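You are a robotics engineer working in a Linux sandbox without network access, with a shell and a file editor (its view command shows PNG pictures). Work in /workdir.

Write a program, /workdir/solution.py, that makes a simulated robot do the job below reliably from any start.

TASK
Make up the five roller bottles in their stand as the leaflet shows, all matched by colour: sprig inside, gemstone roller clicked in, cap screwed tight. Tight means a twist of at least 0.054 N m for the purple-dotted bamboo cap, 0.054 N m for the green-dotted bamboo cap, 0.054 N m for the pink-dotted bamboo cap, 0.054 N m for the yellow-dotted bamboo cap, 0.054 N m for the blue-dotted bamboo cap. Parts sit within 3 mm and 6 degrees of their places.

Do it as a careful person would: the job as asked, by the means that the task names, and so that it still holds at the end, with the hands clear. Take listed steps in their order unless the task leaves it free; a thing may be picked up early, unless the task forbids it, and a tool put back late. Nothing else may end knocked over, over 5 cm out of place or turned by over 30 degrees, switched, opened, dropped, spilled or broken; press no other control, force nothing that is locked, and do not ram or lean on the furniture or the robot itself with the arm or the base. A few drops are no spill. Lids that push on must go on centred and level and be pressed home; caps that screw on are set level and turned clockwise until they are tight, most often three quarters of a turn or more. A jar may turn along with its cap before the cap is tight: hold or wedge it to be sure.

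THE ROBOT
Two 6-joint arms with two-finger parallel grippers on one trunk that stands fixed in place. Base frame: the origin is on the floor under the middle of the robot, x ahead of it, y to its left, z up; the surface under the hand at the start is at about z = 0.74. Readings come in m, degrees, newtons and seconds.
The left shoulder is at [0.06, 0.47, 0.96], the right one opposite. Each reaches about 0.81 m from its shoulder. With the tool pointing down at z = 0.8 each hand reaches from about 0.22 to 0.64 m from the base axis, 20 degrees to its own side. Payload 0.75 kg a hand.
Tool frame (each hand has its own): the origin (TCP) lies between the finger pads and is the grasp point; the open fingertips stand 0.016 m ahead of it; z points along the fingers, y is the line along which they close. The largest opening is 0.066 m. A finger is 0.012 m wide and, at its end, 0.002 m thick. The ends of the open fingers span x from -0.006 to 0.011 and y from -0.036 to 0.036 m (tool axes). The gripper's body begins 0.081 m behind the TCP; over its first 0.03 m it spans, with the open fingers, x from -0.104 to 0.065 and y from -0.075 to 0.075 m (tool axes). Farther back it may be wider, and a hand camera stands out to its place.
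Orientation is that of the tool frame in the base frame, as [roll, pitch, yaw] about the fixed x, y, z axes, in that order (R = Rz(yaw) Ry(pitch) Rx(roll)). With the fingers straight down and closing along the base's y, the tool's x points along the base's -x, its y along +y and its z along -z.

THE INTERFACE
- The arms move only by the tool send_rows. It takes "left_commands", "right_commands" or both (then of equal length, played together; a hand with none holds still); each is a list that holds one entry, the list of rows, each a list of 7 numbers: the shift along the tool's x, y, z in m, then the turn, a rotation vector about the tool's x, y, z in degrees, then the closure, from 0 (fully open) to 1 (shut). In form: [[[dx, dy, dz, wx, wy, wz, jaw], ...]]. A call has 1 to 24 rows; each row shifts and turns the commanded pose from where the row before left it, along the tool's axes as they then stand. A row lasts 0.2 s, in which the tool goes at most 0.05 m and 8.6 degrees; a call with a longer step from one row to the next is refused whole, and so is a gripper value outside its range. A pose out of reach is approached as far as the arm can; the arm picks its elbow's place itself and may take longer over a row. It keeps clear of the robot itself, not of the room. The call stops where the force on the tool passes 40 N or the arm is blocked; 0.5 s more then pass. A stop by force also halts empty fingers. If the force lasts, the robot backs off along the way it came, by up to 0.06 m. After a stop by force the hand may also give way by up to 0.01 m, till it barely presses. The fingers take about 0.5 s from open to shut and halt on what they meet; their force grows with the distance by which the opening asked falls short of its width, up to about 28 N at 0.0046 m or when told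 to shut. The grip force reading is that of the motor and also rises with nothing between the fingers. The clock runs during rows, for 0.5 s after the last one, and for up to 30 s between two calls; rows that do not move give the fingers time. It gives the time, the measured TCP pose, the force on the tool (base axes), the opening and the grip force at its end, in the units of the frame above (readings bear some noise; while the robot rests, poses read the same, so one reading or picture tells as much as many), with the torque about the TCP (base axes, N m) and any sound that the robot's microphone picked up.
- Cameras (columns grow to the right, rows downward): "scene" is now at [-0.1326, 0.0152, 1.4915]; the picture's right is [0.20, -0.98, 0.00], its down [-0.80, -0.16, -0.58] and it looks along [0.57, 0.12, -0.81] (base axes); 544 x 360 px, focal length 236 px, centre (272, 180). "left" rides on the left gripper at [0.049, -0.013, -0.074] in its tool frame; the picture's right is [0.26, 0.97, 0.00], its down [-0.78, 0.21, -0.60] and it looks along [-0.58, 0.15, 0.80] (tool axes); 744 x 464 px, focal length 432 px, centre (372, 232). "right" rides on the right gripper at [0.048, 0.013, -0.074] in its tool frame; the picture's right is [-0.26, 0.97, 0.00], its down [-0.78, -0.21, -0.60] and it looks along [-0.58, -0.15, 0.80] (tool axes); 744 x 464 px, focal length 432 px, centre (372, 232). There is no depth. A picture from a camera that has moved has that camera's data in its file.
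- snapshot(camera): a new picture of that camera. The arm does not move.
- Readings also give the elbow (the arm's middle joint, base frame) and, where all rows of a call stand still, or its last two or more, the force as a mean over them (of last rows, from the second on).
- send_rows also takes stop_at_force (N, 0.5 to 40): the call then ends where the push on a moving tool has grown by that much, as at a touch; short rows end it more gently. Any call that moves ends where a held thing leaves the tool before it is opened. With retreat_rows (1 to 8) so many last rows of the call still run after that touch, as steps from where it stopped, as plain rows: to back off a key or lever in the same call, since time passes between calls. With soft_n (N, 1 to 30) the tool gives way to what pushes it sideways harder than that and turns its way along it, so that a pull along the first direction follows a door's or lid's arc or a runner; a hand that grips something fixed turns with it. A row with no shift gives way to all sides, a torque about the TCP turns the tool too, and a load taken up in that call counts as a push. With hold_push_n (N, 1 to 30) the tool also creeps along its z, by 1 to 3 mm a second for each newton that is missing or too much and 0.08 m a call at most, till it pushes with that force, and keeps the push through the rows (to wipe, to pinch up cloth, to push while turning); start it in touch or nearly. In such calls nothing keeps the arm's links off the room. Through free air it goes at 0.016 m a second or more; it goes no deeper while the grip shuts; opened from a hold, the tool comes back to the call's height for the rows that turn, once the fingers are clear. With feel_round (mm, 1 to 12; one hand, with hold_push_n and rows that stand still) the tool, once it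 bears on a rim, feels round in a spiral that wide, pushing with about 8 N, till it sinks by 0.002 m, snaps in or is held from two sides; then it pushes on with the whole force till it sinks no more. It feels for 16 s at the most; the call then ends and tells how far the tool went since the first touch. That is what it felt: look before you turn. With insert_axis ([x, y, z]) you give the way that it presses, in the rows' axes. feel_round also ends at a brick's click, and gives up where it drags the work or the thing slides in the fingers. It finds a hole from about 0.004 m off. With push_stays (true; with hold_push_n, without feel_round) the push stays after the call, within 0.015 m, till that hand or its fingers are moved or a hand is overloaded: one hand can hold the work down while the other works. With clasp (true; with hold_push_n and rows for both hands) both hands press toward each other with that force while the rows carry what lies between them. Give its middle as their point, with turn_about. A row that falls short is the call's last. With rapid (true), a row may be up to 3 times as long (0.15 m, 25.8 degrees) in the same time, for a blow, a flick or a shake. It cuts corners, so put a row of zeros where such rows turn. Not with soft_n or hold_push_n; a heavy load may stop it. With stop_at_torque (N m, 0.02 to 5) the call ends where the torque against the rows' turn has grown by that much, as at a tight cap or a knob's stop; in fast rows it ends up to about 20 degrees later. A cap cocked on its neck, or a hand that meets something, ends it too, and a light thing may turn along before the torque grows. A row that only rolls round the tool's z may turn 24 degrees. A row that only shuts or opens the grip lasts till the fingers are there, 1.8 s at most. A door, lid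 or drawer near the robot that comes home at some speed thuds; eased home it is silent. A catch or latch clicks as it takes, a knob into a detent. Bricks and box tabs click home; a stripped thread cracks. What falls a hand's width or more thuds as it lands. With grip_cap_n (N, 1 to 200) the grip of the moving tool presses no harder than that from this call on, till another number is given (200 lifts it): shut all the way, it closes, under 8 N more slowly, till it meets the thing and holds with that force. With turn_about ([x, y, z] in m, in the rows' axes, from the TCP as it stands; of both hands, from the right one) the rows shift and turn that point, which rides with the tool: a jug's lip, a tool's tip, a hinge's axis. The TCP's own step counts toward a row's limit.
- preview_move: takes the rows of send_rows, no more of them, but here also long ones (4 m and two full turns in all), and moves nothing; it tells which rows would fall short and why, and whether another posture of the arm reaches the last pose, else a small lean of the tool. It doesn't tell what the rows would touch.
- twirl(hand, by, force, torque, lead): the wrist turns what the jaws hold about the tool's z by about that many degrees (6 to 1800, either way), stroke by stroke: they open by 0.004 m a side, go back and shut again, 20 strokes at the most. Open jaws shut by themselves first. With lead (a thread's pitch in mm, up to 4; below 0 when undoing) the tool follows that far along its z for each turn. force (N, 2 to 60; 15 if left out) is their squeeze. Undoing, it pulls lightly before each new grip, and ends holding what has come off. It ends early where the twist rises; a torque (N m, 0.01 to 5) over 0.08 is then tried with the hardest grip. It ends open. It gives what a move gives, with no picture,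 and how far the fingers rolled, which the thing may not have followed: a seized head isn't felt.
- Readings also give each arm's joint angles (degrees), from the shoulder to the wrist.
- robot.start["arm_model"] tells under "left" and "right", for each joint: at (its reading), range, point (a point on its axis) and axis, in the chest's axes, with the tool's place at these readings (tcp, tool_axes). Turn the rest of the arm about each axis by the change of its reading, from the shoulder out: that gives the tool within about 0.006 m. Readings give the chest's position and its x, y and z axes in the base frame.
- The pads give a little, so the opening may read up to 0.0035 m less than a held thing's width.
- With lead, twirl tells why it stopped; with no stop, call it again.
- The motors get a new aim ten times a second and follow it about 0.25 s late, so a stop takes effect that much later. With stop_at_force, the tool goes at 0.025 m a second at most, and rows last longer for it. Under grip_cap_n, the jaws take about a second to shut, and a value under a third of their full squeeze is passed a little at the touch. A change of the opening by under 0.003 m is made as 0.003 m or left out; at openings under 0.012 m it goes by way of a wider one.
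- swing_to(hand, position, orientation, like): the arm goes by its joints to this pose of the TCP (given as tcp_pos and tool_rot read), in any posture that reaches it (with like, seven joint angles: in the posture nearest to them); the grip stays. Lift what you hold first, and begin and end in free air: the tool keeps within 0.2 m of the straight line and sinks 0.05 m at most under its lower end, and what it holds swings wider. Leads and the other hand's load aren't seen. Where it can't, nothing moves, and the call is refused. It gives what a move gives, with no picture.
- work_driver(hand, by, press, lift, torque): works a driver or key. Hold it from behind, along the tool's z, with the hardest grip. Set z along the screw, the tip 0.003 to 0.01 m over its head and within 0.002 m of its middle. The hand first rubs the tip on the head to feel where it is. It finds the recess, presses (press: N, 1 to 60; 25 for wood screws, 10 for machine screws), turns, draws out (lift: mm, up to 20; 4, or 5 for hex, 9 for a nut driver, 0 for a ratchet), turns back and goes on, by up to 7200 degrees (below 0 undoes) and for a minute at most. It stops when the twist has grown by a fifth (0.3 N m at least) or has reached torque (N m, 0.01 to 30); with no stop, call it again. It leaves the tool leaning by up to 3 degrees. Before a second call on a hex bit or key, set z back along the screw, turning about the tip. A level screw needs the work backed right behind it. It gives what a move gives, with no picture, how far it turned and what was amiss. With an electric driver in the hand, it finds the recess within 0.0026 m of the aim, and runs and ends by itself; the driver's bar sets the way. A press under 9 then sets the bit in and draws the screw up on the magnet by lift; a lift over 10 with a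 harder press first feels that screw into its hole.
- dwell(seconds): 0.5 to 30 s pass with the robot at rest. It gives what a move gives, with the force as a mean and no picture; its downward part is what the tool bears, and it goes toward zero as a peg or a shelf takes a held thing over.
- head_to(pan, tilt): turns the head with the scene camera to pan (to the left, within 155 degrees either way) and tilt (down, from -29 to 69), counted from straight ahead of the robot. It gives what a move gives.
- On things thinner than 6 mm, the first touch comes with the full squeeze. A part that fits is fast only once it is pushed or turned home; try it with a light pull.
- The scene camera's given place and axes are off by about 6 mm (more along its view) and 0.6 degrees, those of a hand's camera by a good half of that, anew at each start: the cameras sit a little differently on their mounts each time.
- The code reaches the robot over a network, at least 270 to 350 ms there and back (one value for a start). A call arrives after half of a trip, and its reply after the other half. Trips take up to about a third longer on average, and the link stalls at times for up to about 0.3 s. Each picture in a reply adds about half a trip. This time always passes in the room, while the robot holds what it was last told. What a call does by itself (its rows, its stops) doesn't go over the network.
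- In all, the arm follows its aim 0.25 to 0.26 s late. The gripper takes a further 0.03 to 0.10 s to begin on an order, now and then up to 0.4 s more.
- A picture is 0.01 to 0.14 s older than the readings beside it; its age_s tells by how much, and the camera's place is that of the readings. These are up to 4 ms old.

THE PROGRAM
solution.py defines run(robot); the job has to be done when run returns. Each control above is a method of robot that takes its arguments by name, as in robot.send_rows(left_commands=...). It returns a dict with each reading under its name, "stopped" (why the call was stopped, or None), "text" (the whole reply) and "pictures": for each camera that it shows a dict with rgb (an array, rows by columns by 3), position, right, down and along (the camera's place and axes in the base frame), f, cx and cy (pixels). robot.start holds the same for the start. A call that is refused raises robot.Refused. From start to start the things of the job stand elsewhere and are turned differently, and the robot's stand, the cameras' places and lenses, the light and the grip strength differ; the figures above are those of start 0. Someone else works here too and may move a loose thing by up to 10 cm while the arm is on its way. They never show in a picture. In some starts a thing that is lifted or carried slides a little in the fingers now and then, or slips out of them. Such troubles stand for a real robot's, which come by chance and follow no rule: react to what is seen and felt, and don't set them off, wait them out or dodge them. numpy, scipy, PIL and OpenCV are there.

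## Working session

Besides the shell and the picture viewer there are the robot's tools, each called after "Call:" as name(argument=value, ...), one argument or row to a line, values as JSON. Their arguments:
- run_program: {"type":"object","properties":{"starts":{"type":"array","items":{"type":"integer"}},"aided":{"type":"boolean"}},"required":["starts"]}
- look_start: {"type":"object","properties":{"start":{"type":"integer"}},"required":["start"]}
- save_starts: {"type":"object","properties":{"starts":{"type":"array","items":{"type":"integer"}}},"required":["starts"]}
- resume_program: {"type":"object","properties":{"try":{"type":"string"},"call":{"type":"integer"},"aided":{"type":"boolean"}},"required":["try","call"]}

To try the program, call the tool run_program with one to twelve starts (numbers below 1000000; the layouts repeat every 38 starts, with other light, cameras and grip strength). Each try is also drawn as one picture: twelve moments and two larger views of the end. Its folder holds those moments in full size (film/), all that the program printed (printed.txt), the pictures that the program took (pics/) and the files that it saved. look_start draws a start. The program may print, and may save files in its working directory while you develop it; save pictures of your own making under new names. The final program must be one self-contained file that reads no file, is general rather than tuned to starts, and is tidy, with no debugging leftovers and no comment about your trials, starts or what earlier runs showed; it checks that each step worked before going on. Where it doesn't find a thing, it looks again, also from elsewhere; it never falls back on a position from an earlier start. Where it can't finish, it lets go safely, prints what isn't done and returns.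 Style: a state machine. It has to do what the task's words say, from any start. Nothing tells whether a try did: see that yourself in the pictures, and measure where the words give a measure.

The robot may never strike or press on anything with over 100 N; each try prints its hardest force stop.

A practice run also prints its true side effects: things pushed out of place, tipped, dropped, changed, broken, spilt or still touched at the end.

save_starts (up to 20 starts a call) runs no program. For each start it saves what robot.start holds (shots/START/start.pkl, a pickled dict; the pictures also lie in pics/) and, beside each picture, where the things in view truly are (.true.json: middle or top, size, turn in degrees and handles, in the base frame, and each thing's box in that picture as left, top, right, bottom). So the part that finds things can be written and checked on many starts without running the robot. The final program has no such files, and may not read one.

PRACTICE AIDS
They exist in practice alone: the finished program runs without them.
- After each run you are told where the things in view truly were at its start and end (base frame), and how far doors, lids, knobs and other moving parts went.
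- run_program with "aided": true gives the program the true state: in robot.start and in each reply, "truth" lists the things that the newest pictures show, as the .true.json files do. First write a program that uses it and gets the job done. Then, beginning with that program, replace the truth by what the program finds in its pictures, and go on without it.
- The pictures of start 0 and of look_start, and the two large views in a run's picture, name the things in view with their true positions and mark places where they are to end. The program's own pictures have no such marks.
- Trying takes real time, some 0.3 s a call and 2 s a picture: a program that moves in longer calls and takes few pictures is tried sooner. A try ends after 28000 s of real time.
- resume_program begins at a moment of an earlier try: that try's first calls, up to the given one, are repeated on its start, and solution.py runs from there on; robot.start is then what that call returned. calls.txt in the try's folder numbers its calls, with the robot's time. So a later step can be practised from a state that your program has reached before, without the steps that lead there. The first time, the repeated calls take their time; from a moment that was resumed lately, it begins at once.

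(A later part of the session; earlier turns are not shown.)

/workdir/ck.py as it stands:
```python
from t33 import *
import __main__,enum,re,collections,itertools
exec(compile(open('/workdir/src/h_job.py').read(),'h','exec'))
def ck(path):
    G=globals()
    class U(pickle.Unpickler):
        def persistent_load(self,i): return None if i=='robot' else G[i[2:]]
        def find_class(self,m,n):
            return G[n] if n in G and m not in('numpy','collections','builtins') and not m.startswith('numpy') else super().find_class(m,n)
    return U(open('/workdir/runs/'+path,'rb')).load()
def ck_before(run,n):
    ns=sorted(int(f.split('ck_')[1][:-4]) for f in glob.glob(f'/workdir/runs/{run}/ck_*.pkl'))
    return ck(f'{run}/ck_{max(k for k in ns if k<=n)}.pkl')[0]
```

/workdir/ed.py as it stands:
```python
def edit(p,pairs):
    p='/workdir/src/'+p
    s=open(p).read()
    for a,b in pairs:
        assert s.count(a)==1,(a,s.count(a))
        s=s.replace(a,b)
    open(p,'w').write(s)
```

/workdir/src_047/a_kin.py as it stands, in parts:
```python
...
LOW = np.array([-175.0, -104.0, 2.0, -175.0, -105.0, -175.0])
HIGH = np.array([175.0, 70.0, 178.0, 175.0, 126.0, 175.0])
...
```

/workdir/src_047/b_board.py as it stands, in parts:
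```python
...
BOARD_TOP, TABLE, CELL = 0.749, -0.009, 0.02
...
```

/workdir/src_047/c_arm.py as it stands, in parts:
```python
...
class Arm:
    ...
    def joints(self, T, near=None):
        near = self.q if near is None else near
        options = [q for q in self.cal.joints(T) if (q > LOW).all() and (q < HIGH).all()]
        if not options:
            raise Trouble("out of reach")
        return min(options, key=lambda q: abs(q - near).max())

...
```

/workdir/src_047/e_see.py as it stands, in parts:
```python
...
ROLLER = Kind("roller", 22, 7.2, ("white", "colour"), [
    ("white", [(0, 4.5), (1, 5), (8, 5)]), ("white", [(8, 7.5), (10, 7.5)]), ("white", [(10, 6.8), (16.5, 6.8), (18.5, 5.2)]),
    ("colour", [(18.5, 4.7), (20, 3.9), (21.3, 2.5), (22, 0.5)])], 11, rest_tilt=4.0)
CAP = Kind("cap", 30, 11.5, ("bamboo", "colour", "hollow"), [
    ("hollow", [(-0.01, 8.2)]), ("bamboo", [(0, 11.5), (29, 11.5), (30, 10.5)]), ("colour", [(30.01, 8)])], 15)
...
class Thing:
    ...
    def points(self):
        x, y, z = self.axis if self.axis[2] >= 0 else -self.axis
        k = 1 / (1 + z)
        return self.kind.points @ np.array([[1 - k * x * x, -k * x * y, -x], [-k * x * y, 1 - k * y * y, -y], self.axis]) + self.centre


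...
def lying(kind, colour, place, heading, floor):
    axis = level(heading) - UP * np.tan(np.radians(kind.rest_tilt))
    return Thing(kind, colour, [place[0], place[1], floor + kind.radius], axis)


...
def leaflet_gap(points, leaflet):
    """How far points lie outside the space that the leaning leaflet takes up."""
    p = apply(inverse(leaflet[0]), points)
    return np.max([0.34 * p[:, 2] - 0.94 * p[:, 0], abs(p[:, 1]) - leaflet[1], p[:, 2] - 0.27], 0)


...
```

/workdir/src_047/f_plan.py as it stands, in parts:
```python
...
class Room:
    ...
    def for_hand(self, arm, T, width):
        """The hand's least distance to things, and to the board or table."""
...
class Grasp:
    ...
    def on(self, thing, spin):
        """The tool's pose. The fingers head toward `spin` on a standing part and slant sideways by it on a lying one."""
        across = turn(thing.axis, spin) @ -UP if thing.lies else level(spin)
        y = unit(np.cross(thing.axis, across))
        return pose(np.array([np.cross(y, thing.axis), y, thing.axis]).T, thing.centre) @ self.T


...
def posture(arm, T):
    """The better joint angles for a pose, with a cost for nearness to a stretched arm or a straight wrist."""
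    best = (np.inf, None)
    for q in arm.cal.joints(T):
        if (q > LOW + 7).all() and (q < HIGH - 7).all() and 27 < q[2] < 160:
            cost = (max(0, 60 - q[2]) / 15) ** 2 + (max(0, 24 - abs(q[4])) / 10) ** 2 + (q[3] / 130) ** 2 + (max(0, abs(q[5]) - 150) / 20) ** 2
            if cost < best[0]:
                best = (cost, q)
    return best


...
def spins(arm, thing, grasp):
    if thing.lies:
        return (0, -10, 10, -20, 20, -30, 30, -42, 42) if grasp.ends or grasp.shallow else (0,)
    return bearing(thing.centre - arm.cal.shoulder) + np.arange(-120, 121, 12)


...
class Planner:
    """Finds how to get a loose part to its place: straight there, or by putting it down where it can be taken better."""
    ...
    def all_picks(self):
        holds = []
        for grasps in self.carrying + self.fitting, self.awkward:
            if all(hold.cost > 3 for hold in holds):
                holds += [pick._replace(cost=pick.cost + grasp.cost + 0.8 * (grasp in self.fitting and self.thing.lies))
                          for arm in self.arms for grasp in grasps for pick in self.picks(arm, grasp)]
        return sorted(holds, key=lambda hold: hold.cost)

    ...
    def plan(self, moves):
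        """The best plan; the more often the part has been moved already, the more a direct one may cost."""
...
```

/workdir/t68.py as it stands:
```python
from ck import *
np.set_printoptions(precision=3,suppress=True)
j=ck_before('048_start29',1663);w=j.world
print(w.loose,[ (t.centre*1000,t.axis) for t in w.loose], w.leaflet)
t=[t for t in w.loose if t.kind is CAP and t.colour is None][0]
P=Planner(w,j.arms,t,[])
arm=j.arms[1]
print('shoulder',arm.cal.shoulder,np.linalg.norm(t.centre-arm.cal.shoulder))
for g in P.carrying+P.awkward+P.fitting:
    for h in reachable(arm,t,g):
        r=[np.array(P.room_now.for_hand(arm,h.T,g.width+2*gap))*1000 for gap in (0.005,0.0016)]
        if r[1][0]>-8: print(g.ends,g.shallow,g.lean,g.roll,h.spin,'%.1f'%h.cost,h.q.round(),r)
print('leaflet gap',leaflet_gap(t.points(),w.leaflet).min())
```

```bash
cd /workdir; grep -n "def find_leaflet" -B6 -A50 src/e_see.py | cut -c1-220; tail -40 runs/048_start29/log.txt | cut -c1-250
```

```text
447-    if best[1] is None:
448-        return None
449-    stand, count = fit_stand(best[1], pictures, fine=False)
450-    return stand if count >= 2 else None
451-
452-
453:def find_leaflet(pictures):
454-    """The leaflet's lower front edge: a pose at its middle (x into the leaflet) and half its width; None if there is none."""
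455-    grid, layers = from_above(pictures, ((0.145, -0.38), (0.3, 0.38)), lambda grid: TABLE)
456-    pale = sum(valid * (abs(red - blue) < 0.22) for (red, blue, _), valid in layers) / (sum(valid for _, valid in layers) + 1e-3)
457-    mask = cv2.morphologyEx((pale > 0.6).astype(np.uint8), cv2.MORPH_OPEN, np.ones((5, 15), np.uint8))
458-    columns = np.nonzero(mask.any(0))[0]
459-    if len(columns) < 60:
460-        return None
461-    edge = grid[mask.argmax(0)[columns], columns]
462-    pairs = [np.polyfit(edge[[i, i + 40], 1], edge[[i, i + 40], 0], 1) for i in range(0, len(edge) - 40, 3)]
463-    on_line = max((abs(np.polyval(line, edge[:, 1]) - edge[:, 0]) < 0.004 for line in pairs), key=np.sum)
464-    line, ends = np.polyfit(edge[on_line, 1], edge[on_line, 0], 1), edge[on_line][[0, -1], 1]
465-    half = max(np.ptp(ends) / 2, 0.42 - np.ptp(ends) / 2)
466-    return pose(rot_z(-np.degrees(np.arctan(line[0]))), [np.polyval(line, ends.mean()) - 0.003, ends.mean(), TABLE]), half
467-
468-
469-def leaflet_gap(points, leaflet):
470-    """How far points lie outside the space that the leaning leaflet takes up."""
471-    p = apply(inverse(leaflet[0]), points)
472-    return np.max([0.34 * p[:, 2] - 0.94 * p[:, 0], abs(p[:, 1]) - leaflet[1], p[:, 2] - 0.27], 0)
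473-
474-
475-def sprig_inside(bottle, picture):
476-    """How much the oil under a bottle's band varies from side to side, as it does with a sprig in it."""
477-    sideways = unit(np.cross(bottle.centre - picture.T[:3, 3], UP))
478-    u, z = np.meshgrid(np.arange(-0.007, 0.0071, 0.0005), np.arange(0.032, 0.045, 0.0005))
479-    strip = sample(picture.rgb, picture.project(bottle.foot + u[..., None] * sideways + z[..., None] * UP))
480-    red, blue, light = tints(blurred(strip.astype(np.float32), 1.2)[:, 4:-4] + 8)
481-    return float(np.median(np.linalg.norm(np.ptp([red, 0.5 * blue, 0.5 * light], axis=2), axis=0)))
482-
483-
484-def height_in_place(seat, kind, picture):
485-    """The height of a part's foot in or on the bottle that belongs in a seat; None if the picture doesn't show it there."""
486-    bottle, match = still_there(seat, [picture])
487-    dev(None, "seen", bottle, match)
488-    if match < 0.3 or np.linalg.norm(bottle.centre - seat.centre) > 0.0035:
489-        return None
490-    if kind in (BOTTLE, SPRIG):
491-        dev(None, "note", "sprig", sprig_inside(bottle, picture))
492-        return seat.foot[2] if kind is BOTTLE or sprig_inside(bottle, picture) > 0.22 else None
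493-    guesses = [standing(kind, bottle.colour, bottle.centre, height) for height in np.arange(0.08, 0.1, 0.001)]
494-    thing = max(guesses, key=Sight([picture], guesses[8], fine=False).score)
495-    thing = Sight([picture], thing).fit(thing, [UP, unit(np.cross(UP, thing.centre - picture.T[:3, 3]))])
496-    match = Sight([picture], thing, fine=False).match(thing)
497-    dev(None, "seen", thing, match)
498-    return thing.foot[2] if match > 0.3 and thing.foot[2] < 0.092 else None
2153   height purple cap None
2153 SURVEY purple cap t=3404
2212   seen a cap [184.1 -168.7 2.5] [ 0.7 10.   0. ] m 0.66  err [0.1 0.3 -0.5] tilt 90 purple
2212   seen a cap [-73.5 -264.4 23.5] [-9.9  1.1  0. ] m 0.28  err [-116.5 -175.4 -73.5] tilt 0 blue-d
2212 VERIFY purple cap t=3488
2216   stand [41.1 2.3] -0.7 2 ('[40.0 2.0 14.0]', -1.0)
2216   seen purple bottle [48.7 93.5 50.0] [ 0.  0. 10.] m 0.55  err [0.7 0.5 -0.0] tilt 0
2216   seen purple cap [48.7 94.5 105.5] [ 0.  0. 10.] m 0.08  err [-135.3 263.5 102.5] tilt 90
2216   height purple cap None
2219   stand [40.6 2.0] -0.9 2 ('[40.0 2.0 14.0]', -1.0)
2219   seen purple bottle [48.5 93.0 50.0] [ 0.  0. 10.] m 0.56  err [0.5 0.0 -0.0] tilt 0
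2219   seen purple cap [48.4 93.0 103.1] [ 0.  0. 10.] m 0.03  err [-135.6 262.0 100.1] tilt 90
2219   height purple cap None
2222   stand [40.7 2.4] -0.8 3 ('[40.0 2.0 14.0]', -1.0)
2222   seen purple bottle [48.4 93.8 50.0] [ 0.  0. 10.] m 0.53  err [0.4 0.8 -0.0] tilt 0
2222   seen purple cap [48.2 94.3 105.3] [ 0.  0. 10.] m 0.03  err [-135.8 263.3 102.3] tilt 90
2222   height purple cap None
2222 SURVEY purple cap t=3500
2283   seen a cap [183.9 -168.9 2.5] [ 0.6 10.   0. ] m 0.62  err [-0.1 0.1 -0.5] tilt 90 purple
2283   seen a cap [-77.3 -262.5 23.5] [ 9.9 -1.7  0. ] m 0.00  err [-120.3 -173.5 -73.5] tilt 0 blue-d
2283 INSPECT purple cap t=3590
2287   stand [40.9 2.3] -0.8 2 ('[40.0 2.0 14.0]', -1.0)
2287   seen green bottle [47.0 48.0 50.0] [ 0.  0. 10.] m 0.59  err [1.0 0.0 -0.0] tilt 0
2287   seen green cap [47.0 48.0 96.9] [ 0.  0. 10.] m 0.60  err [1.0 0.0 -0.1] tilt 0
2287   height green cap 81.9
2290   stand [40.6 2.3] -1.0 3 ('[40.0 2.0 14.0]', -1.0)
2290   seen pink bottle [45.9 2.8 50.0] [ 0.  0. 10.] m 0.66  err [0.9 -0.2 -0.0] tilt 0
2290   seen pink cap [45.9 2.9 97.1] [ 0.  0. 10.] m 0.67  err [0.9 -0.1 0.1] tilt 0
2290   height pink cap 82.1
2293   stand [41.0 1.9] -0.9 4 ('[40.0 2.0 14.0]', -1.0)
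2293   seen yellow bottle [46.5 -43.5 50.0] [ 0.  0. 10.] m 0.64  err [1.5 -0.5 -0.0] tilt 0
2293   seen yellow cap [46.5 -43.3 96.5] [ 0.  0. 10.] m 0.53  err [1.5 -0.3 -0.5] tilt 0
2293   height yellow cap 81.5
2300   stand [40.6 2.3] -0.8 2 ('[40.0 2.0 14.0]', -1.0)
2300   seen blue bottle [45.3 -89.2 50.0] [ 0.  0. 10.] m 0.57  err [2.3 -0.2 -0.0] tilt 0
2300   seen blue cap [45.3 -88.7 96.9] [ 0.  0. 10.] m 0.62  err [2.3 0.3 -0.1] tilt 0
2300   height blue cap 81.9
2300 PARK blue cap t=3607
2303 REPORT blue cap t=3611
END 2303 t=3611
```

```bash
cd /workdir; cat >> t68.py <<'E'
print('ENDS')
for g in P.carrying:
  if g.ends:
    for spin in range(-60,61,10):
        T=g.on(t,spin)
        print(g.roll,spin,T[:3,2],[q.round() for q in arm.cal.joints(T)][:2],np.array(P.room_now.for_hand(arm,T,g.width+0.006))*1000)
E
python t68.py | sed -n '/ENDS/,$p'; cat src/a_kin.py src/d_shape.py
```

```text
ENDS
0 -60 [ 0.865 -0.036 -0.5  ] [array([ 38.,  65.,  59., -84.,  35., 110.]), array([ 38.,  65.,  59.,  96., -35., -70.])] [ -3.411 -16.228]
0 -50 [ 0.765 -0.032 -0.643] [array([ 37.,  65.,  54., -58.,  35.,  84.]), array([ 37.,  65.,  54., 122., -34., -96.])] [-3.611  1.037]
0 -40 [ 0.642 -0.027 -0.766] [array([ 35.,  67.,  43., -35.,  42.,  61.]), array([  35.,   67.,   43.,  145.,  -42., -119.])] [1.225 2.311]
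0 -30 [ 0.5   -0.021 -0.866] [array([ 34.,  79.,  15., -18.,  63.,  43.]), array([  34.,   79.,   15.,  162.,  -62., -137.])] [3.    2.245]
0 -20 [ 0.342 -0.014 -0.94 ] [] [-10.433   2.46 ]
0 -10 [ 0.173 -0.007 -0.985] [] [-35.445   2.95 ]
0 0 [ 0.  0. -1.] [] [-59.139   3.7  ]
0 10 [-0.173  0.007 -0.985] [] [-80.794   2.95 ]
0 20 [-0.342  0.014 -0.94 ] [] [-99.807   2.46 ]
0 30 [-0.5    0.021 -0.866] [] [-126.393    2.245]
0 40 [-0.642  0.027 -0.766] [] [-141.143    2.311]
0 50 [-0.765  0.032 -0.643] [] [-142.761  -11.825]
0 60 [-0.865  0.036 -0.5  ] [] [-143.082  -36.931]
180 -60 [ 0.865 -0.036 -0.5  ] [array([ 39.,  66.,  60., -86.,  35., -68.]), array([ 39.,  66.,  60.,  94., -35., 112.])] [ -3.885 -45.931]
180 -50 [ 0.765 -0.032 -0.643] [array([ 37.,  65.,  55., -60.,  34., -93.]), array([ 37.,  65.,  55., 120., -34.,  87.])] [ -3.533 -20.825]
180 -40 [ 0.642 -0.027 -0.766] [array([  36.,   67.,   46.,  -36.,   41., -117.]), array([ 36.,  67.,  46., 144., -40.,  63.])] [-3.825  2.311]
180 -30 [ 0.5   -0.021 -0.866] [array([  34.,   74.,   27.,  -19.,   57., -134.]), array([ 34.,  74.,  27., 161., -56.,  46.])] [-1.701  2.245]
180 -20 [ 0.342 -0.014 -0.94 ] [] [3.   2.46]
180 -10 [ 0.173 -0.007 -0.985] [] [-4.547  2.95 ]
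180 0 [ 0.  0. -1.] [] [-21.332   3.7  ]
180 10 [-0.173  0.007 -0.985] [] [-37.189   2.95 ]
180 20 [-0.342  0.014 -0.94 ] [] [-51.657   2.46 ]
180 30 [-0.5    0.021 -0.866] [] [-68.407   2.245]
180 40 [-0.642  0.027 -0.766] [] [-93.877   2.311]
180 50 [-0.765  0.032 -0.643] [] [-126.94     2.656]
180 60 [-0.865  0.036 -0.5  ] [] [-132.798   -7.228]
import collections
import contextlib
import enum
import itertools
import re

import numpy as np
import cv2
from scipy.optimize import minimize
from scipy.spatial.transform import Rotation

UP = np.array([0.0, 0.0, 1.0])
SHOULDER = {"left": np.array([0.06, 0.47, 0.96]), "right": np.array([0.06, -0.47, 0.96])}
MIRROR = {"left": -1.0, "right": 1.0}
UPPER, FORE, HAND = np.hypot(0.0595, 0.3), 0.3, 0.1998
BEND = np.degrees(np.arctan2(0.0595, 0.3))
LOW = np.array([-175.0, -104.0, 2.0, -175.0, -105.0, -175.0])
HIGH = np.array([175.0, 70.0, 178.0, 175.0, 126.0, 175.0])


def unit(v):
    v = np.asarray(v, float)
    return v / (np.linalg.norm(v) + 1e-12)


def turn(axis, degrees):
    return Rotation.from_rotvec(unit(axis) * np.radians(degrees)).as_matrix()


def rot_y(degrees):
    c, s = np.cos(np.radians(degrees)), np.sin(np.radians(degrees))
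    return np.array([[c, 0, s], [0, 1, 0], [-s, 0, c]])


def rot_z(degrees):
    c, s = np.cos(np.radians(degrees)), np.sin(np.radians(degrees))
    return np.array([[c, -s, 0], [s, c, 0], [0, 0, 1]])


def rotvec(R):
    return Rotation.from_matrix(R).as_rotvec(degrees=True)


def from_rotvec(w):
    return Rotation.from_rotvec(w, degrees=True).as_matrix()


def pose(R, p):
    T = np.eye(4)
    T[:3, :3], T[:3, 3] = R, p
    return T


def about(point, R):
    return pose(R, point - R @ point)


def inverse(T):
    return pose(T[:3, :3].T, -T[:3, :3].T @ T[:3, 3])


def apply(T, p):
    return np.asarray(p) @ T[:3, :3].T + T[:3, 3]


def forward(side, q):
    s = MIRROR[side]
    R1 = rot_z(s * q[0])
    elbow = SHOULDER[side] + R1 @ rot_y(q[1]) @ [0.0595, 0, 0.3]
    R3 = R1 @ rot_y(q[1] + q[2])
    wrist = elbow + R3[:, 2] * FORE
    R = R3 @ rot_z(s * q[3]) @ rot_y(q[4]) @ rot_z(s * q[5])
    return pose(R, wrist + R[:, 2] * HAND)


def joints_for(side, T):
    """Both wrist postures (elbow up) for a tool pose; empty if it is out of reach."""
    s = MIRROR[side]
    w = T[:3, 3] - T[:3, 2] * HAND - SHOULDER[side]
    d = np.linalg.norm(w)
    c = (d * d - UPPER ** 2 - FORE ** 2) / (2 * UPPER * FORE)
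    if abs(c) > 1:
        return []
    knee = np.arccos(c)
    q1 = np.degrees(np.arctan2(w[1], w[0]))
    lean = np.arctan2(np.hypot(w[0], w[1]), w[2]) - np.arctan2(FORE * np.sin(knee), UPPER + FORE * c)
    q2, q3 = np.degrees(lean) - BEND, np.degrees(knee) + BEND
    M = (rot_z(q1) @ rot_y(q2 + q3)).T @ T[:3, :3]
    out = []
    for flip in (1, -1):
        q5 = flip * np.degrees(np.arccos(np.clip(M[2, 2], -1, 1)))
        q4 = np.degrees(np.arctan2(flip * M[1, 2], flip * M[0, 2]))
        q6 = np.degrees(np.arctan2(flip * M[2, 1], -flip * M[2, 0]))
        out.append(np.array([s * q1, q2, q3, s * q4, q5, s * q6]))
    return out


def tool_axes(heading, lean, roll=0.0):
    """Fingers leaning `lean` degrees from straight down toward `heading`; roll 0 has the camera underneath."""
    return rot_z(heading) @ rot_y(180 - lean) @ rot_z(roll)


# ---------------------------------------------------------------- the hand's shape

def along_edges(corners, spacing):
    """Points along the lines between successive corners."""
    corners = np.asarray(corners, float)
    return np.vstack([np.linspace(a, b, int(np.linalg.norm(b - a) / spacing) + 2)[:-1] for a, b in zip(corners, corners[1:])] + [corners[-1:]])


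def box_skin(low, high, spacing):
    axes = [np.linspace(a, b, int((b - a) / spacing) + 2) for a, b in zip(low, high)]
    points = np.stack(np.meshgrid(*axes), -1).reshape(-1, 3)
    return points[((points == low) | (points == high)).any(1)]


FINGER = np.vstack([along_edges(edge, 5.0) for edge in (
    [(-22, 4, -72), (-31, 3, -42), (-1, 0, 16), (9, 0, 16), (17, 2, -25), (27, 3, -38), (27, 4, -52)],
    [(-25, 28, -72), (-31, 28, -42), (-27, 26, -32), (-1, 2, 16), (9, 2, 16), (17, 23, -25), (27, 28, -38), (27, 28, -52), (20, 28, -72)],
    [(4, 2, 16), (-4, 26, -32)])]) / 1000
BODY = np.vstack([box_skin(low, high, 16.0) for low, high in (
    ((-36, -77, -98), (22, 77, -72)), ((22, -77, -100), (33, 77, -95)), ((38, -24, -94), (65, 24, -70)),
    ((-34, -32, -215), (32, 32, -98)), ((-104, -40, -155), (-34, 40, -92)))]) / 1000


def hand_points(width):
    """Points on the hand, tool axes; the fingers' come first."""
    finger = FINGER + [0, width / 2, 0]
    return np.vstack([finger, finger * [1, -1, 1], BODY])


SKIN = np.r_[np.zeros(2 * len(FINGER)), np.full(len(BODY), 0.005)]
```

```bash
cd /workdir; cat src/c_arm.py src/g_move.py
```

```text
# ---------------------------------------------------------------- one arm: readings, friction, moves

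OPENING, TOUCH = 0.066, 2.5


def jacobian(side, q):
    """Shift (m) and turn (rad) of the tool for a radian of each joint."""
    s = MIRROR[side]
    R1 = rot_z(s * q[0])
    R3 = R1 @ rot_y(q[1] + q[2])
    R4 = R3 @ rot_z(s * q[3])
    tool_z = (R4 @ rot_y(q[4]))[:, 2]
    elbow = R1 @ rot_y(q[1]) @ [0.0595, 0, 0.3]
    wrist = elbow + R3[:, 2] * FORE
    axes = np.array([s * UP, R1[:, 1], R1[:, 1], s * R3[:, 2], R4[:, 1], s * tool_z])
    levers = wrist + tool_z * HAND - np.array([0 * UP, 0 * UP, elbow, wrist, wrist, wrist])
    return np.vstack([np.cross(axes, levers).T, axes.T])


def gravity_load(q):
    """The arm's weight on each joint, in the direction of its reading (N m, roughly)."""
    upper, fore = np.sin(np.radians(q[1] + BEND)) * UPPER, np.sin(np.radians(q[1] + q[2])) * FORE
    hand = (rot_y(q[1] + q[2]) @ rot_z(q[3]) @ rot_y(q[4]))[0, 2] * 0.1
    return 9.81 * np.array([0, 2.0 * upper + 1.15 * fore + 0.6 * hand, 1.15 * fore + 0.6 * hand, 0, 0, 0])


def rows_between(a, b, jaw, step=0.045, angle=8.0):
    w, shift = rotvec(a[:3, :3].T @ b[:3, :3]), b[:3, 3] - a[:3, 3]
    n = int(max(1, np.ceil(np.linalg.norm(shift) / step), np.ceil(np.linalg.norm(w) / angle)))
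    return [[float(v) for v in (*(shift / n) @ (a[:3, :3] @ from_rotvec(w * i / n)), *(w / n), jaw)] for i in range(n)]


def blend(a, b, t):
    return pose(a[:3, :3] @ from_rotvec(rotvec(a[:3, :3].T @ b[:3, :3]) * t), a[:3, 3] + (b[:3, 3] - a[:3, 3]) * t)


def moved(T, shift):
    return pose(T[:3, :3], T[:3, 3] + shift)


class Trouble(Exception):
    """A step went otherwise than it should."""


class NoView(Trouble):
    """No camera can be brought to look at a spot."""


class Arm:
    """Soft joints stick until their aim leads them by a dead band; `aim` is the running estimate of that aim."""

    DROOP_PER_LOAD = np.array([0, 0.16, 0.13, 0, 0, 0])
    PLAY, PLAY_PER_LOAD = np.array([0.165, 0.22, 0.19, 0.13, 0.2, 0.18]), np.array([0, 0.085, 0.065, 0, 0, 0])
    STIFFNESS = np.array([1.35, 4.6, 4.0, 0.55, 1.45, 0.17])  # N m a degree

    def __init__(self, rig, side):
        self.rig, self.side = rig, side
        self.read(rig.robot.start)
        self.mount = inverse(forward(side, self.q)) @ Picture(rig.robot.start["pictures"][side]).given
        self.aim, self.jaw, self.cal = self.q.copy(), 0.0, None

    def settle_on(self, q, T, weight):
        """Joint angles near q that give the pose T."""
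        now = forward(self.side, q)
        scale = np.r_[np.full(3, 1 / 5e-5), np.full(3, weight)]
        J = np.radians(jacobian(self.side, q)) * scale[:, None]
        r = np.r_[T[:3, 3] - now[:3, 3], np.radians(rotvec(T[:3, :3] @ now[:3, :3].T))] * scale
        return q + np.linalg.solve(J.T @ J + np.eye(6) / 0.04 ** 2, J.T @ r)

    def read(self, reply):
        s = self.side
        T = pose(Rotation.from_euler("xyz", reply[s + "_tool_rot"], degrees=True).as_matrix(), reply[s + "_tcp_pos"])
        self.q = self.settle_on(np.delete(reply[s + "_joint angles"], 2), T, 1500.0)
        self.width, self.squeeze = reply[s + "_width"], reply[s + "_gripper_force"]
        self.force = np.array(reply.get(s + "_mean force", reply[s + "_ft_force"]), float)
        self.torque = np.array(reply[s + "_ft_torque"], float)

    @property
    def T(self):
        return self.cal.tool(self.q)

    def joints(self, T, near=None):
        near = self.q if near is None else near
        options = [q for q in self.cal.joints(T) if (q > LOW).all() and (q < HIGH).all()]
        if not options:
            raise Trouble("out of reach")
        return min(options, key=lambda q: abs(q - near).max())

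    def lead(self, q, way):
        """How far the aim lies from joints that slide in these directions (0: the middle of the dead band)."""
        load = gravity_load(q)
        return way * (self.PLAY + self.PLAY_PER_LOAD * abs(load)) - self.DROOP_PER_LOAD * load

    def reckon(self, before, lead):
        """After a move that met nothing: joints that slid have the planned lead, the others lie within their band."""
        if self.force[2] < TOUCH:
            slid = (self.q - before) ** 2 / ((self.q - before) ** 2 + 0.12 ** 2)
            gap = slid * lead + (1 - slid) * (self.aim - self.q)
            self.aim = self.q + np.clip(gap, self.lead(self.q, -1), self.lead(self.q, 1))

    def play(self, rows, rest=0, expected=None, **options):
        """Sends rows; a stop is a trouble unless its reason holds the expected word.

        Fingers that aren't shut hold too lightly for the robot to tell whether a thing has left them."""
        expected = expected or ("left the tool" if self.jaw < 1 else None)
        rows = rows + [[0.0] * 6 + [self.jaw]] * rest
        for i in range(0, len(rows), 24):
            reply = self.rig.call("send_rows", **{self.side + "_commands": [rows[i:i + 24]]}, **options)
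            if reply["stopped"]:
                self.aim = self.q + self.lead(self.q, 0)
                if expected is None or expected not in reply["stopped"]:
                    raise Trouble(reply["stopped"])
                break
        return reply

    def send(self, aims, step=0.045, **options):
        rows = []
        for aim in aims:
            aim = np.clip(aim, LOW + 0.5, HIGH - 0.5)
            aim[2] = max(aim[2], BEND + 4)
            rows += rows_between(forward(self.side, self.aim), forward(self.side, aim), self.jaw, step)
            self.aim = aim
        return self.play(rows, **options)

    def shift(self, shifts, **options):
        """Shifts the aim by these steps (base axes) without turning it; turning rows are played less exactly."""
        T, rows = forward(self.side, self.aim), []
        for shift in shifts:
            rows += rows_between(T, moved(T, shift), self.jaw)
            T = moved(T, shift)
        self.aim = min(joints_for(self.side, T) or [self.aim], key=lambda q: abs(q - self.aim).max())
        return self.play(rows, **options)

    def open(self, width=OPENING):
        self.jaw = float(np.clip(1 - width / OPENING, 0, 1))
        if self.play([], rest=2)["stopped"]:
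            self.play([], rest=2)

    def shut(self):
        self.jaw = 1.0
        self.play([], rest=3)

    def pinch(self, point):
        """Takes a sprig, which shutting would crush, by closing to its width; the fingers often stop short of that."""
        goal = apply(self.T, point)
        for width in np.linspace(0.0065, 0.0059, 12):
            self.open(width)
            dev(self.rig, "pinched")
            if self.width < 0.0064 and self.squeeze >= 0.8:
                return
            self.open(0.0115)
            self.place(point, goal, 0.001, 0.001, 2)

    def swing(self, q):
        """Goes by the joints to these angles; False if the robot finds no way there."""
        aim = np.clip(q + self.lead(q, np.sign(q - self.q)), LOW + 0.5, HIGH - 0.5)
        T = forward(self.side, aim)
        angles = Rotation.from_matrix(T[:3, :3]).as_euler("xyz", degrees=True)
        try:
            reply = self.rig.call("swing_to", hand=self.side, position=T[:3, 3].tolist(), orientation=angles.tolist(), like=np.insert(aim, 2, 0).tolist())
        except self.rig.robot.Refused:
            return False
        self.aim = aim
        if reply["stopped"]:
            self.aim = self.q + self.lead(self.q, 0)
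            raise Trouble(reply["stopped"])
        return True

    def pushing(self, q, point, push):
        """How far the aim has to lead the joints for a point of the tool to push with that force."""
        lever = forward(self.side, q)[:3, :3] @ point
        return jacobian(self.side, q).T @ np.r_[push, np.cross(lever, push)] / self.STIFFNESS

    def press(self, q, point, push):
        return self.send([q + self.lead(q, 0) + self.pushing(q, point, push)], rest=2)

    def relax(self):
        self.send([self.q + self.lead(self.q, 0)], rest=2)

    def bear(self, point, force, **options):
        """Shifts the aim so that a point of the tool that rests on something presses straight down that much harder."""
        J = jacobian(self.side, self.q)
        J = J[:3] + np.cross(J[3:].T, forward(self.side, self.q)[:3, :3] @ point).T
        return self.shift([np.radians(J / self.STIFFNESS) @ J.T @ (-force * UP)], **options)

    def trace(self, path, point=np.zeros(3), push=np.zeros(3), **options):
        """Leads the joints through these angles, friction allowed for, pushing all along if a force is given."""
        before, aims = self.q, []
        lead = self.lead(self.q, 0) if push.any() else self.aim - self.q
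        for a, b in zip(path, path[1:]):
            lead = np.where(abs(b - a) > 0.02, self.lead(b, np.sign(b - a)), lead)
            aims.append(b + lead + self.pushing(b, point, push))
        reply = self.send(aims, **options)
        if not push.any():
            self.reckon(before, lead)
        return reply

    def follow(self, poses, **options):
        path = [self.q]
        for T in poses:
            path.append(self.joints(T, path[-1]))
        return self.trace(path, **options)

    def line(self, T, step=0.02, **options):
        start = self.T
        n = int(max(1, np.ceil(np.linalg.norm(T[:3, 3] - start[:3, 3]) / step), np.ceil(np.linalg.norm(rotvec(start[:3, :3].T @ T[:3, :3])) / 6)))
        return self.follow([blend(start, T, (i + 1) / n) for i in range(n)], **options)

    def glide(self, by, step=0.004, slack=0.0, **options):
        """Moves the tool straight by that much without turning its aim; the height may miss by `slack`."""
        before, q, aim = self.q, self.q, self.aim
        by = self.cal.to_base[:3, :3] @ by
        start, shifts, n = forward(self.side, q)[:3, 3], [], int(np.ceil(np.linalg.norm(by) / step + 1e-6))
        for i in range(n):
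            J = np.radians(jacobian(self.side, q))
            per_shift = np.linalg.solve(J.T @ J + 1e-9 * np.eye(6), J.T)[:, :3]
            low, high = np.minimum(self.lead(q, -1), aim - q), np.maximum(self.lead(q, 1), aim - q)
            want, shift = start + by * (i + 1) / n - forward(self.side, q)[:3, 3], np.zeros(3)
            for _ in range(80):
                gap = aim + per_shift @ shift - q
                slide = gap - np.clip(gap, low, high)
                miss = want - J[:3] @ slide
                miss[2] -= np.clip(miss[2], -slack, slack)
                shift += 0.5 * miss
            q, aim = q + slide, aim + per_shift @ shift
            shifts.append(shift)
        reply = self.shift(shifts, **options)
        self.reckon(before, aim - q)
        return reply

    def place(self, point, goal, across=0.0004, height=0.001, tries=8):
        """Nudges the tool until a point of it (tool axes) is that near the goal, or until it meets something."""
        for _ in range(tries):
            miss = goal - apply(self.T, point)
            if (np.hypot(*miss[:2]) < across and abs(miss[2]) < height) or self.force[2] > 4 * TOUCH:
                break
            self.glide(miss, slack=0.6 * height)

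    def look(self):
        picture = Picture(self.rig.call("snapshot", camera=self.side)["pictures"][self.side])
        picture.side, picture.width = self.side, self.width
        picture.q = self.settle_on(self.q, picture.given @ inverse(self.mount), 8000.0)
        self.cal.learn(picture, picture.q)
        return self.placed(picture)

    def placed(self, picture):
        """The picture with its camera where the calibration now has it."""
        picture.tool = self.cal.tool(picture.q)
        picture.T = picture.tool @ self.cal.mount
        picture.hidden = hidden_by_fingers(picture)
        picture.balance(self.cal.gains)
        return picture


# ---------------------------------------------------------------- getting about and looking

PARKED = np.array([8.0, -25.0, 110.0, 0.0, 75.0, 0.0])
BENT = 15.0  # with the wrist straighter than this, the arm turns it in ways of its own
# Views of the left half of the work area: the spot (x, y), heading off the arm's own, tilt, distance and roll.
SURVEY = [(0.0, 0.1, 0, 25, 0.33, 0), (0.0, 0.25, 10, 20, 0.33, -20), (0.1, 0.3, 30, 30, 0.33, 0), (0.1, 0.12, -20, 30, 0.31, 30),
          (-0.08, 0.0, 0, 15, 0.3, 60), (-0.1, 0.15, 0, 10, 0.28, -90), (-0.08, 0.33, 20, 10, 0.3, 90), (0.0, 0.2, 0, -5, 0.24, 150),
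          (0.05, 0.36, 20, 20, 0.3, -60), (0.15, 0.2, 0, 25, 0.3, -10), (-0.03, 0.1, -50, 40, 0.26, 0), (-0.03, 0.2, 50, 35, 0.26, -40)]


def facing(arm, target, heading, tilt, distance, roll):
    """The tool pose whose camera looks at the target from that far, `tilt` degrees off straight down."""
    R = tool_axes(heading, tilt, roll + 90)
    return pose(R, target - R[:, 2] * distance) @ inverse(arm.cal.mount)


def survey_postures(arm, shift):
    sign = -MIRROR[arm.side]
    for x, y, heading, tilt, distance, roll in SURVEY:
        target = np.array([x, y * sign, 0.0]) + shift
        for ease in range(8):
            T = facing(arm, target, bearing(target - arm.cal.shoulder) + sign * heading * (1 - ease / 8), tilt + 4 * ease, distance, sign * roll)
            T[2, 3] = max(T[2, 3], 0.15)
            options = [q for q in arm.cal.joints(T) if (q > LOW + 8).all() and (q < HIGH - 8).all() and q[2] > 30 and q[4] > 10]
            if options:
                yield options[0]
                break


def viewpoint(arm, room, sights, target, wish):
    """Joint angles for a close look at a target; wish(direction to the camera) gives a cost. None if there are none."""
    options = []
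    for heading, tilt, distance, roll in itertools.product(range(0, 360, 24), (8, 22, 36, 50, 62), (0.19, 0.24, 0.3), (0, 90, 180, -90)):
        T = facing(arm, target, heading, tilt, distance, roll)
        cost, q = posture(arm, T)
        if q is not None:
            back = -(T @ arm.cal.mount)[:3, 2]
            options.append(Hold(0.3 * cost + 15 * distance + wish(back) + abs(q - arm.q).max() / 120, arm, None, back, T, q, distance))

    def check(hold):
        if min(room.for_hand(arm, hold.T, OPENING)) > 0.02:
            blocked = sights.gaps(target + hold.spin * np.linspace(0.025, hold.opening, 24)[:, None]).min() < 0.008
            return hold._replace(cost=hold.cost + 4 * blocked)

    return next((hold.q for hold in cheapest(options, check)), None)


def with_stiff_wrist(arm, q, point):
    """Joint angles that bring the tool to a point nearby by shoulder and elbow alone."""
    for _ in range(3):
        miss = arm.cal.to_base[:3, :3] @ (point - arm.cal.tool(q)[:3, 3])
        q = q + np.r_[np.linalg.solve(np.radians(jacobian(arm.side, q)[:3, :3]), miss), 0, 0, 0]
    return q


def column(arm, q, height):
    """Joint angles that lift the tool to a height, drawn toward the shoulder as far as the reach demands.

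    Where the wrist would have to straighten, it keeps its bend and the tool tilts instead."""
    start, path, drawn = arm.cal.tool(q)[:3, 3], [q], 0.0
    inward, rise = unit((arm.cal.shoulder - start) * [1, 1, 0]), height - start[2]
    for lift in np.linspace(0, rise, int(np.ceil(max(rise, 0) / 0.025)) + 1)[1:]:
        T = pose(arm.cal.tool(path[-1])[:3, :3], start + lift * UP)
        while not (options := [p for p in arm.cal.joints(moved(T, drawn * inward)) if p[2] > min(q[2] - 3, 36)]):
            drawn += 0.004
            if drawn > 0.4:
                raise Trouble("out of reach")
        step = min(options, key=lambda p: abs(p - path[-1]).max())
        path.append(step if abs(step[4]) > BENT else with_stiff_wrist(arm, path[-1], T[:3, 3] + drawn * inward))
    return path


def joint_line(arm, a, b):
    n = int(np.ceil(max(abs(b - a).max() / 6, np.linalg.norm(arm.cal.tool(a)[:3, 3] - arm.cal.tool(b)[:3, 3]) / 0.03, 1)))
    return list(np.linspace(a, b, n + 1))


def crossing(arm, a, b):
    """Legs from one set of joint angles to another; a wrist that bends through straight does so on a leg of its own."""
    stops = [a, b]
    if a[4] * b[4] < 0:
        straight = a + (b - a) * a[4] / (a[4] - b[4])
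        stops[1:1] = [straight + np.eye(6)[4] * BENT * np.sign(end[4]) for end in (a, b)]
    return [joint_line(arm, *ends) for ends in zip(stops, stops[1:])]


def free_way(arm, room, goal, held):
    """Legs up, across and down to the goal's joint angles that keep the hand and its load clear."""
    def space(q):
        if (q < LOW + 1).any() or (q > HIGH - 1).any():
            return -1.0
        T = arm.cal.tool(q)
        gaps = list(room.for_hand(arm, T, arm.width))
        if held is not None:
            points = held.carried(T).points()[::3]
            gaps += [room.gaps(points).min(), (points[:, 2] - ground(points)).min()]
        return min(gaps)

    best = (-np.inf, None)
    for height in (-1.0, 0.05, 0.08, 0.11, 0.14, 0.17, 0.2, 0.24, 0.28, 0.33):
        up, down = column(arm, arm.q, height), column(arm, goal, height)
        across = crossing(arm, up[-1], down[-1])
        spare = [space(q) - (0.016 if len(across) == 1 else 0.03) for leg in across for q in leg]
        for leg in up, down:
            spare += [space(q) - min(0.003, space(leg[0]) - 0.001) for q in leg[1:]]
        best = max(best, (min(spare), [up, *across, down[::-1]]), key=lambda option: option[0])
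        if best[0] > 0:
            break
    if best[0] < -0.016:
        raise Trouble("there is no free way")
    return [leg for leg in best[1] if len(leg) > 1]


def travel(arm, room, goal, held=None):
    """Goes to the goal's joint angles, finding a new way if the arm stops short or settles in another posture."""
    for attempt in range(5):
        if attempt in (2, 4):
            arm.trace([arm.q] + column(arm, arm.q, 0.28))
            arm.swing(column(arm, goal, 0.28)[-1])
        for leg in free_way(arm, room, goal, held):
            if arm.trace([arm.q] + leg[1:])["stopped"] or abs(arm.q - leg[-1]).max() > 15:
                dev(arm.rig, "astray", arm, leg)
                break
        else:
            return
    raise Trouble("the arm didn't get where it was sent")


def carrying(held, goal, like):
    """The tool pose, as near as may be to the given one, that puts a held part in the goal pose."""
    now = like[:3, :3] @ held.axis
    R = turn(np.cross(now, goal.axis), np.degrees(np.arccos(np.clip(now @ goal.axis, -1, 1)))) @ like[:3, :3]
    return pose(R, goal.centre - R @ held.centre)


def between_pads(held, grasp):
    """A part (tool axes) as the closing pads centre and align it."""
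    flat = np.array([1.0, 0.0, 1.0])
    return Thing(held.kind, held.colour, held.centre * flat, held.axis * (1 - flat if grasp.ends else flat))


def close_in(arm, T, point):
    """Brings the open fingers from the waiting pose round a part."""
    near = blend(T, backed(T), 0.4)
    arm.line(near, 0.012)
    arm.place(point, apply(near, point), 0.001, 0.002, 4)
    arm.glide(apply(T, point) + 0.002 * UP - apply(arm.T, point))
    arm.place(point, apply(T, point), 0.0007, 0.0006)
    if np.linalg.norm(apply(arm.T, point) - apply(T, point)) > 0.003:
        raise Trouble("the fingers didn't get round the part")


def descend(arm, point, goal, mouth, limit, urge=0.0):
    """Lowers a point of the tool to a goal or till it bears with the limit force, steering it while it is above the mouth.

    Once it touches, the push grows by `urge` a step, if that is given. Returns the height reached."""
    waits = 0
    for _ in range(40):
        now = apply(arm.T, point)
        miss, above = (goal - now) * [1, 1, 0], now[2] - mouth
        dev(arm.rig, "descend", now - goal, above)
        if now[2] < goal[2] + 0.0008 or arm.force[2] > limit:
            break
        if arm.force[2] > TOUCH and urge:
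            arm.bear(point, urge)
            continue
        if above > 0.0045:
            step = min(above - 0.003, 0.007)
        elif above > 0.0012 and np.linalg.norm(miss) > 0.0006 and waits < 5:
            step, waits = 0.0003, waits + 1
        else:
            step = 0.0015 if above > -0.002 else 0.003
        arm.glide(0.9 * miss * (above > 0.0005) - step * UP, slack=0.0005)
    return now[2]


# ---------------------------------------------------------------- turning a cap

class Screwing:
    """The strokes that an arm can give a cap: its grasp and the joint angles of the longest clockwise turn."""

    PUSH, TWIST = 5.0, 0.1  # N down on the cap; N m at which a stroke ends, well over what counts as tight

    def __init__(self, arm, room, cap):
        self.arm, self.room, self.cap = arm, room, cap
        self.worth, self.grasp, self.path = 0.0, None, []
        for lean, roll in (0, 0), (14, 180), (14, 0), (26, 180), (26, 0), (38, 180), (38, 0), (48, 180):
            grasp, run, span = Grasp(CAP, lean, roll, 0.019), [], 360 if lean == 0 else 144
            for spin in bearing(cap.centre - arm.cal.shoulder) + np.arange(span, -span - 1, -8):
                T = grasp.on(cap, spin)
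                q = posture(arm, T)[1]
                fits = q is not None and q[2] > 36 and q[4] > 20 and abs(q[5]) < 160 and room.for_hand(arm, T, grasp.width + 0.008)[0] > 0.003
                run = (run if run and abs(q - run[-1]).max() < 25 else []) + [q] if fits else []
                for n in range(1, min(len(run), 24) + 1):
                    stretch = max(0, 48 - min(q[2] for q in run[-n:]))
                    worth = n * (1 - lean / 150) * (1 - stretch / 18)
                    if worth > self.worth:
                        self.worth, self.grasp, self.path = worth, grasp, run[-n:]

    def grip_at(self, index):
        """Winds the open fingers round the cap to that point of the stroke, and shuts them."""
        arm, point = self.arm, self.grasp.point
        now = int(np.argmin([abs(q - arm.q).max() for q in self.path]))
        arm.trace([arm.q] + [self.path[i] for i in np.linspace(now, index, abs(index - now) + 1).round().astype(int)])
        arm.place(point, apply(arm.cal.tool(self.path[index]), point), 0.0008, 0.0015, 4)
        arm.shut()
        if abs(arm.width - self.grasp.width) > 0.004:
            raise Trouble("the fingers closed on something else")

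    def turn_through(self, path, push):
        """Turns the held cap while pressing on it; tells how far it went and whether the twist ended that."""
        arm, start = self.arm, self.arm.T
        stopped = arm.trace(path, self.grasp.point, -push * UP, stop_at_torque=self.TWIST, expected="torque")["stopped"]
        angle = (60 - rotvec(arm.T[:3, :3] @ start[:3, :3].T)[2]) % 360 - 60
        dev(arm.rig, "turned", angle, stopped, self.grasp.point)
        return angle, bool(stopped)

    def release(self):
        self.arm.relax()
        self.arm.open(self.grasp.width + 0.008)

    def plain_stroke(self, most):
        """Turns the cap by up to that many degrees and tells how many it were."""
        self.grip_at(0)
        self.arm.press(self.arm.q, self.grasp.point, -self.PUSH * UP)
        angle, _ = self.turn_through(self.path[:3 + int(most / 8)], self.PUSH)
        self.release()
        return angle

    def tipping(self, way, degrees):
        """The move that tips the bottle in its hole toward a level direction."""
        return about(np.r_[self.cap.centre[:2], (HOLE_FLOOR + STAND_TOP) / 2], turn(np.cross(UP, way), degrees))

    def wedge(self, degrees, side):
        """Where in the stroke, and which way along the pads' line of closing, the bottle is best tipped."""
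        arm, n, best = self.arm, min(len(self.path), 7), (np.inf, None, None)
        for first, sign in itertools.product(range(len(self.path) - n + 1), (1, -1)):
            poses = [arm.cal.tool(q) for q in self.path[first:first + n]]
            way = unit(sign * poses[n // 2][:3, 1] * [1, 1, 0])
            poses = [self.tipping(way, degrees) @ T for T in poses[::max(n // 2, 1)]]
            space = min(self.room.for_hand(arm, T, self.grasp.width)[0] for T in poses)
            postures = [posture(arm, T) for T in poses]
            if space > 0.002 and all(q is not None and q[4] > 12 for _, q in postures):
                cost = max(cost for cost, _ in postures) + side * way[0] - 100 * min(space, 0.008)
                best = min(best, (cost, first, way), key=lambda option: option[0])
        if best[1] is None:
            raise Trouble("there is no room to wedge the bottle")
        return best[1], best[2], 8 * (n - 1)

    def wedged_stroke(self, degrees, side):
        """Tips the bottle till it binds in its hole and can't turn along, then turns the cap; True if it got tight."""
        arm, point = self.arm, self.grasp.point
        first, way, sweep = self.wedge(degrees, side)
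        self.grip_at(first)
        start = arm.T

        def joints(tip, angle):
            return arm.joints(self.tipping(way, tip) @ about(self.cap.centre, rot_z(-angle)) @ start)

        arm.trace([arm.q] + [joints(degrees * k / 3, 0) for k in (1, 2, 3)], point, -8 * UP, rest=2)
        dev(arm.rig, "tipped", degrees, way)
        angle, tight = self.turn_through([joints(degrees, angle) for angle in range(0, sweep + 1, 4)], 8)
        arm.trace([arm.q, joints(degrees / 2, angle), joints(0, angle)], point, -2 * UP)
        self.release()
        return tight
```

```bash
cd /workdir; cp -r src src_048; python - <<'E'
from ed import edit
edit('f_plan.py',[("""    \"\"\"The better joint angles for a pose, with a cost for nearness to a stretched arm or a straight wrist.\"\"\"
    best = (np.inf, None)
    for q in arm.cal.joints(T):
        if (q > LOW + 7).all() and (q < HIGH - 7).all() and 27 < q[2] < 160:
            cost = (max(0, 60 - q[2]) / 15) ** 2 + (max(0, 24 - abs(q[4])) / 10) ** 2 + (q[3] / 130) ** 2 + (max(0, abs(q[5]) - 150) / 20) ** 2
""","""    \"\"\"The better joint angles for a pose, with a cost for nearness to a stretched arm, a straight wrist or a joint's end.\"\"\"
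    best = (np.inf, None)
    for q in arm.cal.joints(T):
        if (q > LOW + 7).all() and (q < HIGH - [7, 2, 7, 7, 7, 7]).all() and 27 < q[2] < 160:
            cost = (max(0, 60 - q[2]) / 15) ** 2 + (max(0, 24 - abs(q[4])) / 10) ** 2 + (q[3] / 130) ** 2
            cost += (max(0, q[1] - 63) / 2) ** 2 + (max(0, abs(q[5]) - 150) / 20) ** 2
"""),
("(0, -10, 10, -20, 20, -30, 30, -42, 42) if grasp.ends","(0, -10, 10, -20, 20, -30, 30, -37, 37, -44, 44) if grasp.ends")])
E
cat > t69.py <<'E'
from ck import *
np.set_printoptions(precision=3,suppress=True)
def hs(h): return '%s%s%d/%d%+d q=%s'%(h.arm.side[0],'E' if h.grasp.ends else 'S' if h.grasp.shallow else '',h.grasp.lean,h.grasp.roll//180,h.spin,h.q.round())
j=ck_before('048_start29',1663);w=j.world
t=[t for t in w.loose if t.kind is CAP and t.colour is None][0]
w.loose=[t]
for ax in (1,-1):
  t.axis=t.axis*ax
  P=Planner(w,j.arms,t,[]);t0=time.time()
  print([(hs(h),round(h.cost,1),h.opening) for h in P.all_picks()[:8]])
  p=P.plan(0);print(p and (p.cost,hs(p.pick),hs(p.put),p.goal.centre,p.goal.axis,p.final),time.time()-t0)
E
python t69.py; cat t33.py | head -20
```

```text
[('rE90/0-44 q=[ 36.  66.  48. -43.  38.  70.]', np.float64(7.2), 0.04)]
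(np.float64(12.128467328677385), 'rE90/0-44 q=[ 36.  66.  48. -43.  38.  70.]', 'rE90/0+0 q=[ 52.  54.  60.   2.  67. -30.]', array([-0.08 , -0.07 ,  0.011]), array([-0.994,  0.109,  0.   ]), False) 0.920722484588623
[('rE90/1+44 q=[ 36.  66.  48. -43.  38.  70.]', np.float64(7.2), 0.04)]
(np.float64(12.128136520037152), 'rE90/1+44 q=[ 36.  66.  48. -43.  38.  70.]', 'rE90/1+0 q=[ 51.  52.  63.   2.  65. 149.]', array([-0.08 , -0.07 ,  0.011]), array([-0.994,  0.109,  0.   ]), False) 0.9237706661224365
from dev import *
def metas(run):
    M=pickle.load(open(f'/workdir/runs/{run}/meta.pkl','rb'));out=[]
    fs=sorted((f for f in glob.glob(f"/workdir/runs/{run}/pics/*.png") if not os.path.basename(f).startswith('000_')),key=lambda f:int(os.path.basename(f).split('_')[0]))
    for m in M:
        if m['i']>len(fs): break
        p=mk(m);p.file=fs[m['i']-1];assert p.side in p.file,(p.file,m['i']);out.append(p)
    return out
def loadp(p):
    p.raw=p.rgb=cv2.imread(p.file)[:,:,::-1].copy();p.balance(getattr(p,'gains',np.ones(3)));p.hidden=hidden_by_fingers(p);return p
def crop(p,c,half=0.055,size=240):
    """upright view about point c"""
    d=unit(c-p.T[:3,3]);r=unit(np.cross(d,UP));dn=np.cross(d,r)
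    a,b=np.meshgrid(np.linspace(-half,half,size)*0.6,np.linspace(-half,half,size*5//3))
    return sample(p.rgb,p.project(c+a[...,None]*r+b[...,None]*dn))[:,:,::-1].copy()
if __name__=='__main__':
  ims=[]
  for run in ('027_start1','027_start5'):
    for p in metas(run):
        if p.thing and p.thing[0]=='sprig' and p.state=='VERIFY':
```

```bash
cd /workdir; cat > t70.py <<'E'
from ck import *
import sys
np.set_printoptions(precision=3,suppress=True)
j=ck_before('048_start29',1663);w=j.world
print([a.cal.shoulder for a in j.arms])
for kind in (CAP,ROLLER):
  print(kind.name)
  for back in (0.0,0.008,0.018):
    row=[]
    for y in (-0.24,-0.17,-0.1,-0.03,0.04,0.11):
      s=''
      for hd in (0,30,60,90,120,150,180,270):
        t=lying(kind,'purple',np.array([0.15,y,0]),hd,TABLE)
        for _ in range(3): t.centre[0]+=leaflet_gap(t.points(),w.leaflet).min()-0.003-back
        if t.points()[:,0].min()<0.14: s+='_';continue
        w.loose=[t]
        s+='#' if Planner(w,j.arms,t,[]).all_picks() else '.'
      row.append(s)
    print(back,' '.join(row),flush=True)
E
time python t70.py
```

```text
[array([-0.419,  0.437,  0.211]), array([-0.418, -0.504,  0.211])]
cap
0.0 ######## ######## .##..... ........ ........ ###.###.
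0.008 ######## ######## .##..... ........ ........ #_###_##
0.018 ######## ######## ._#.._.. ___.___. ___.___. ___.___.
roller
0.0 ######## ###.#.## .#...... ........ ........ #...##..
0.008 ######## ###.#### .##..... ........ ........ .#..#.##
0.018 ######## ######## ..#..... ........ ........ ....##.#
real	0m53.078s
user	0m52.868s
sys	0m0.364s
```

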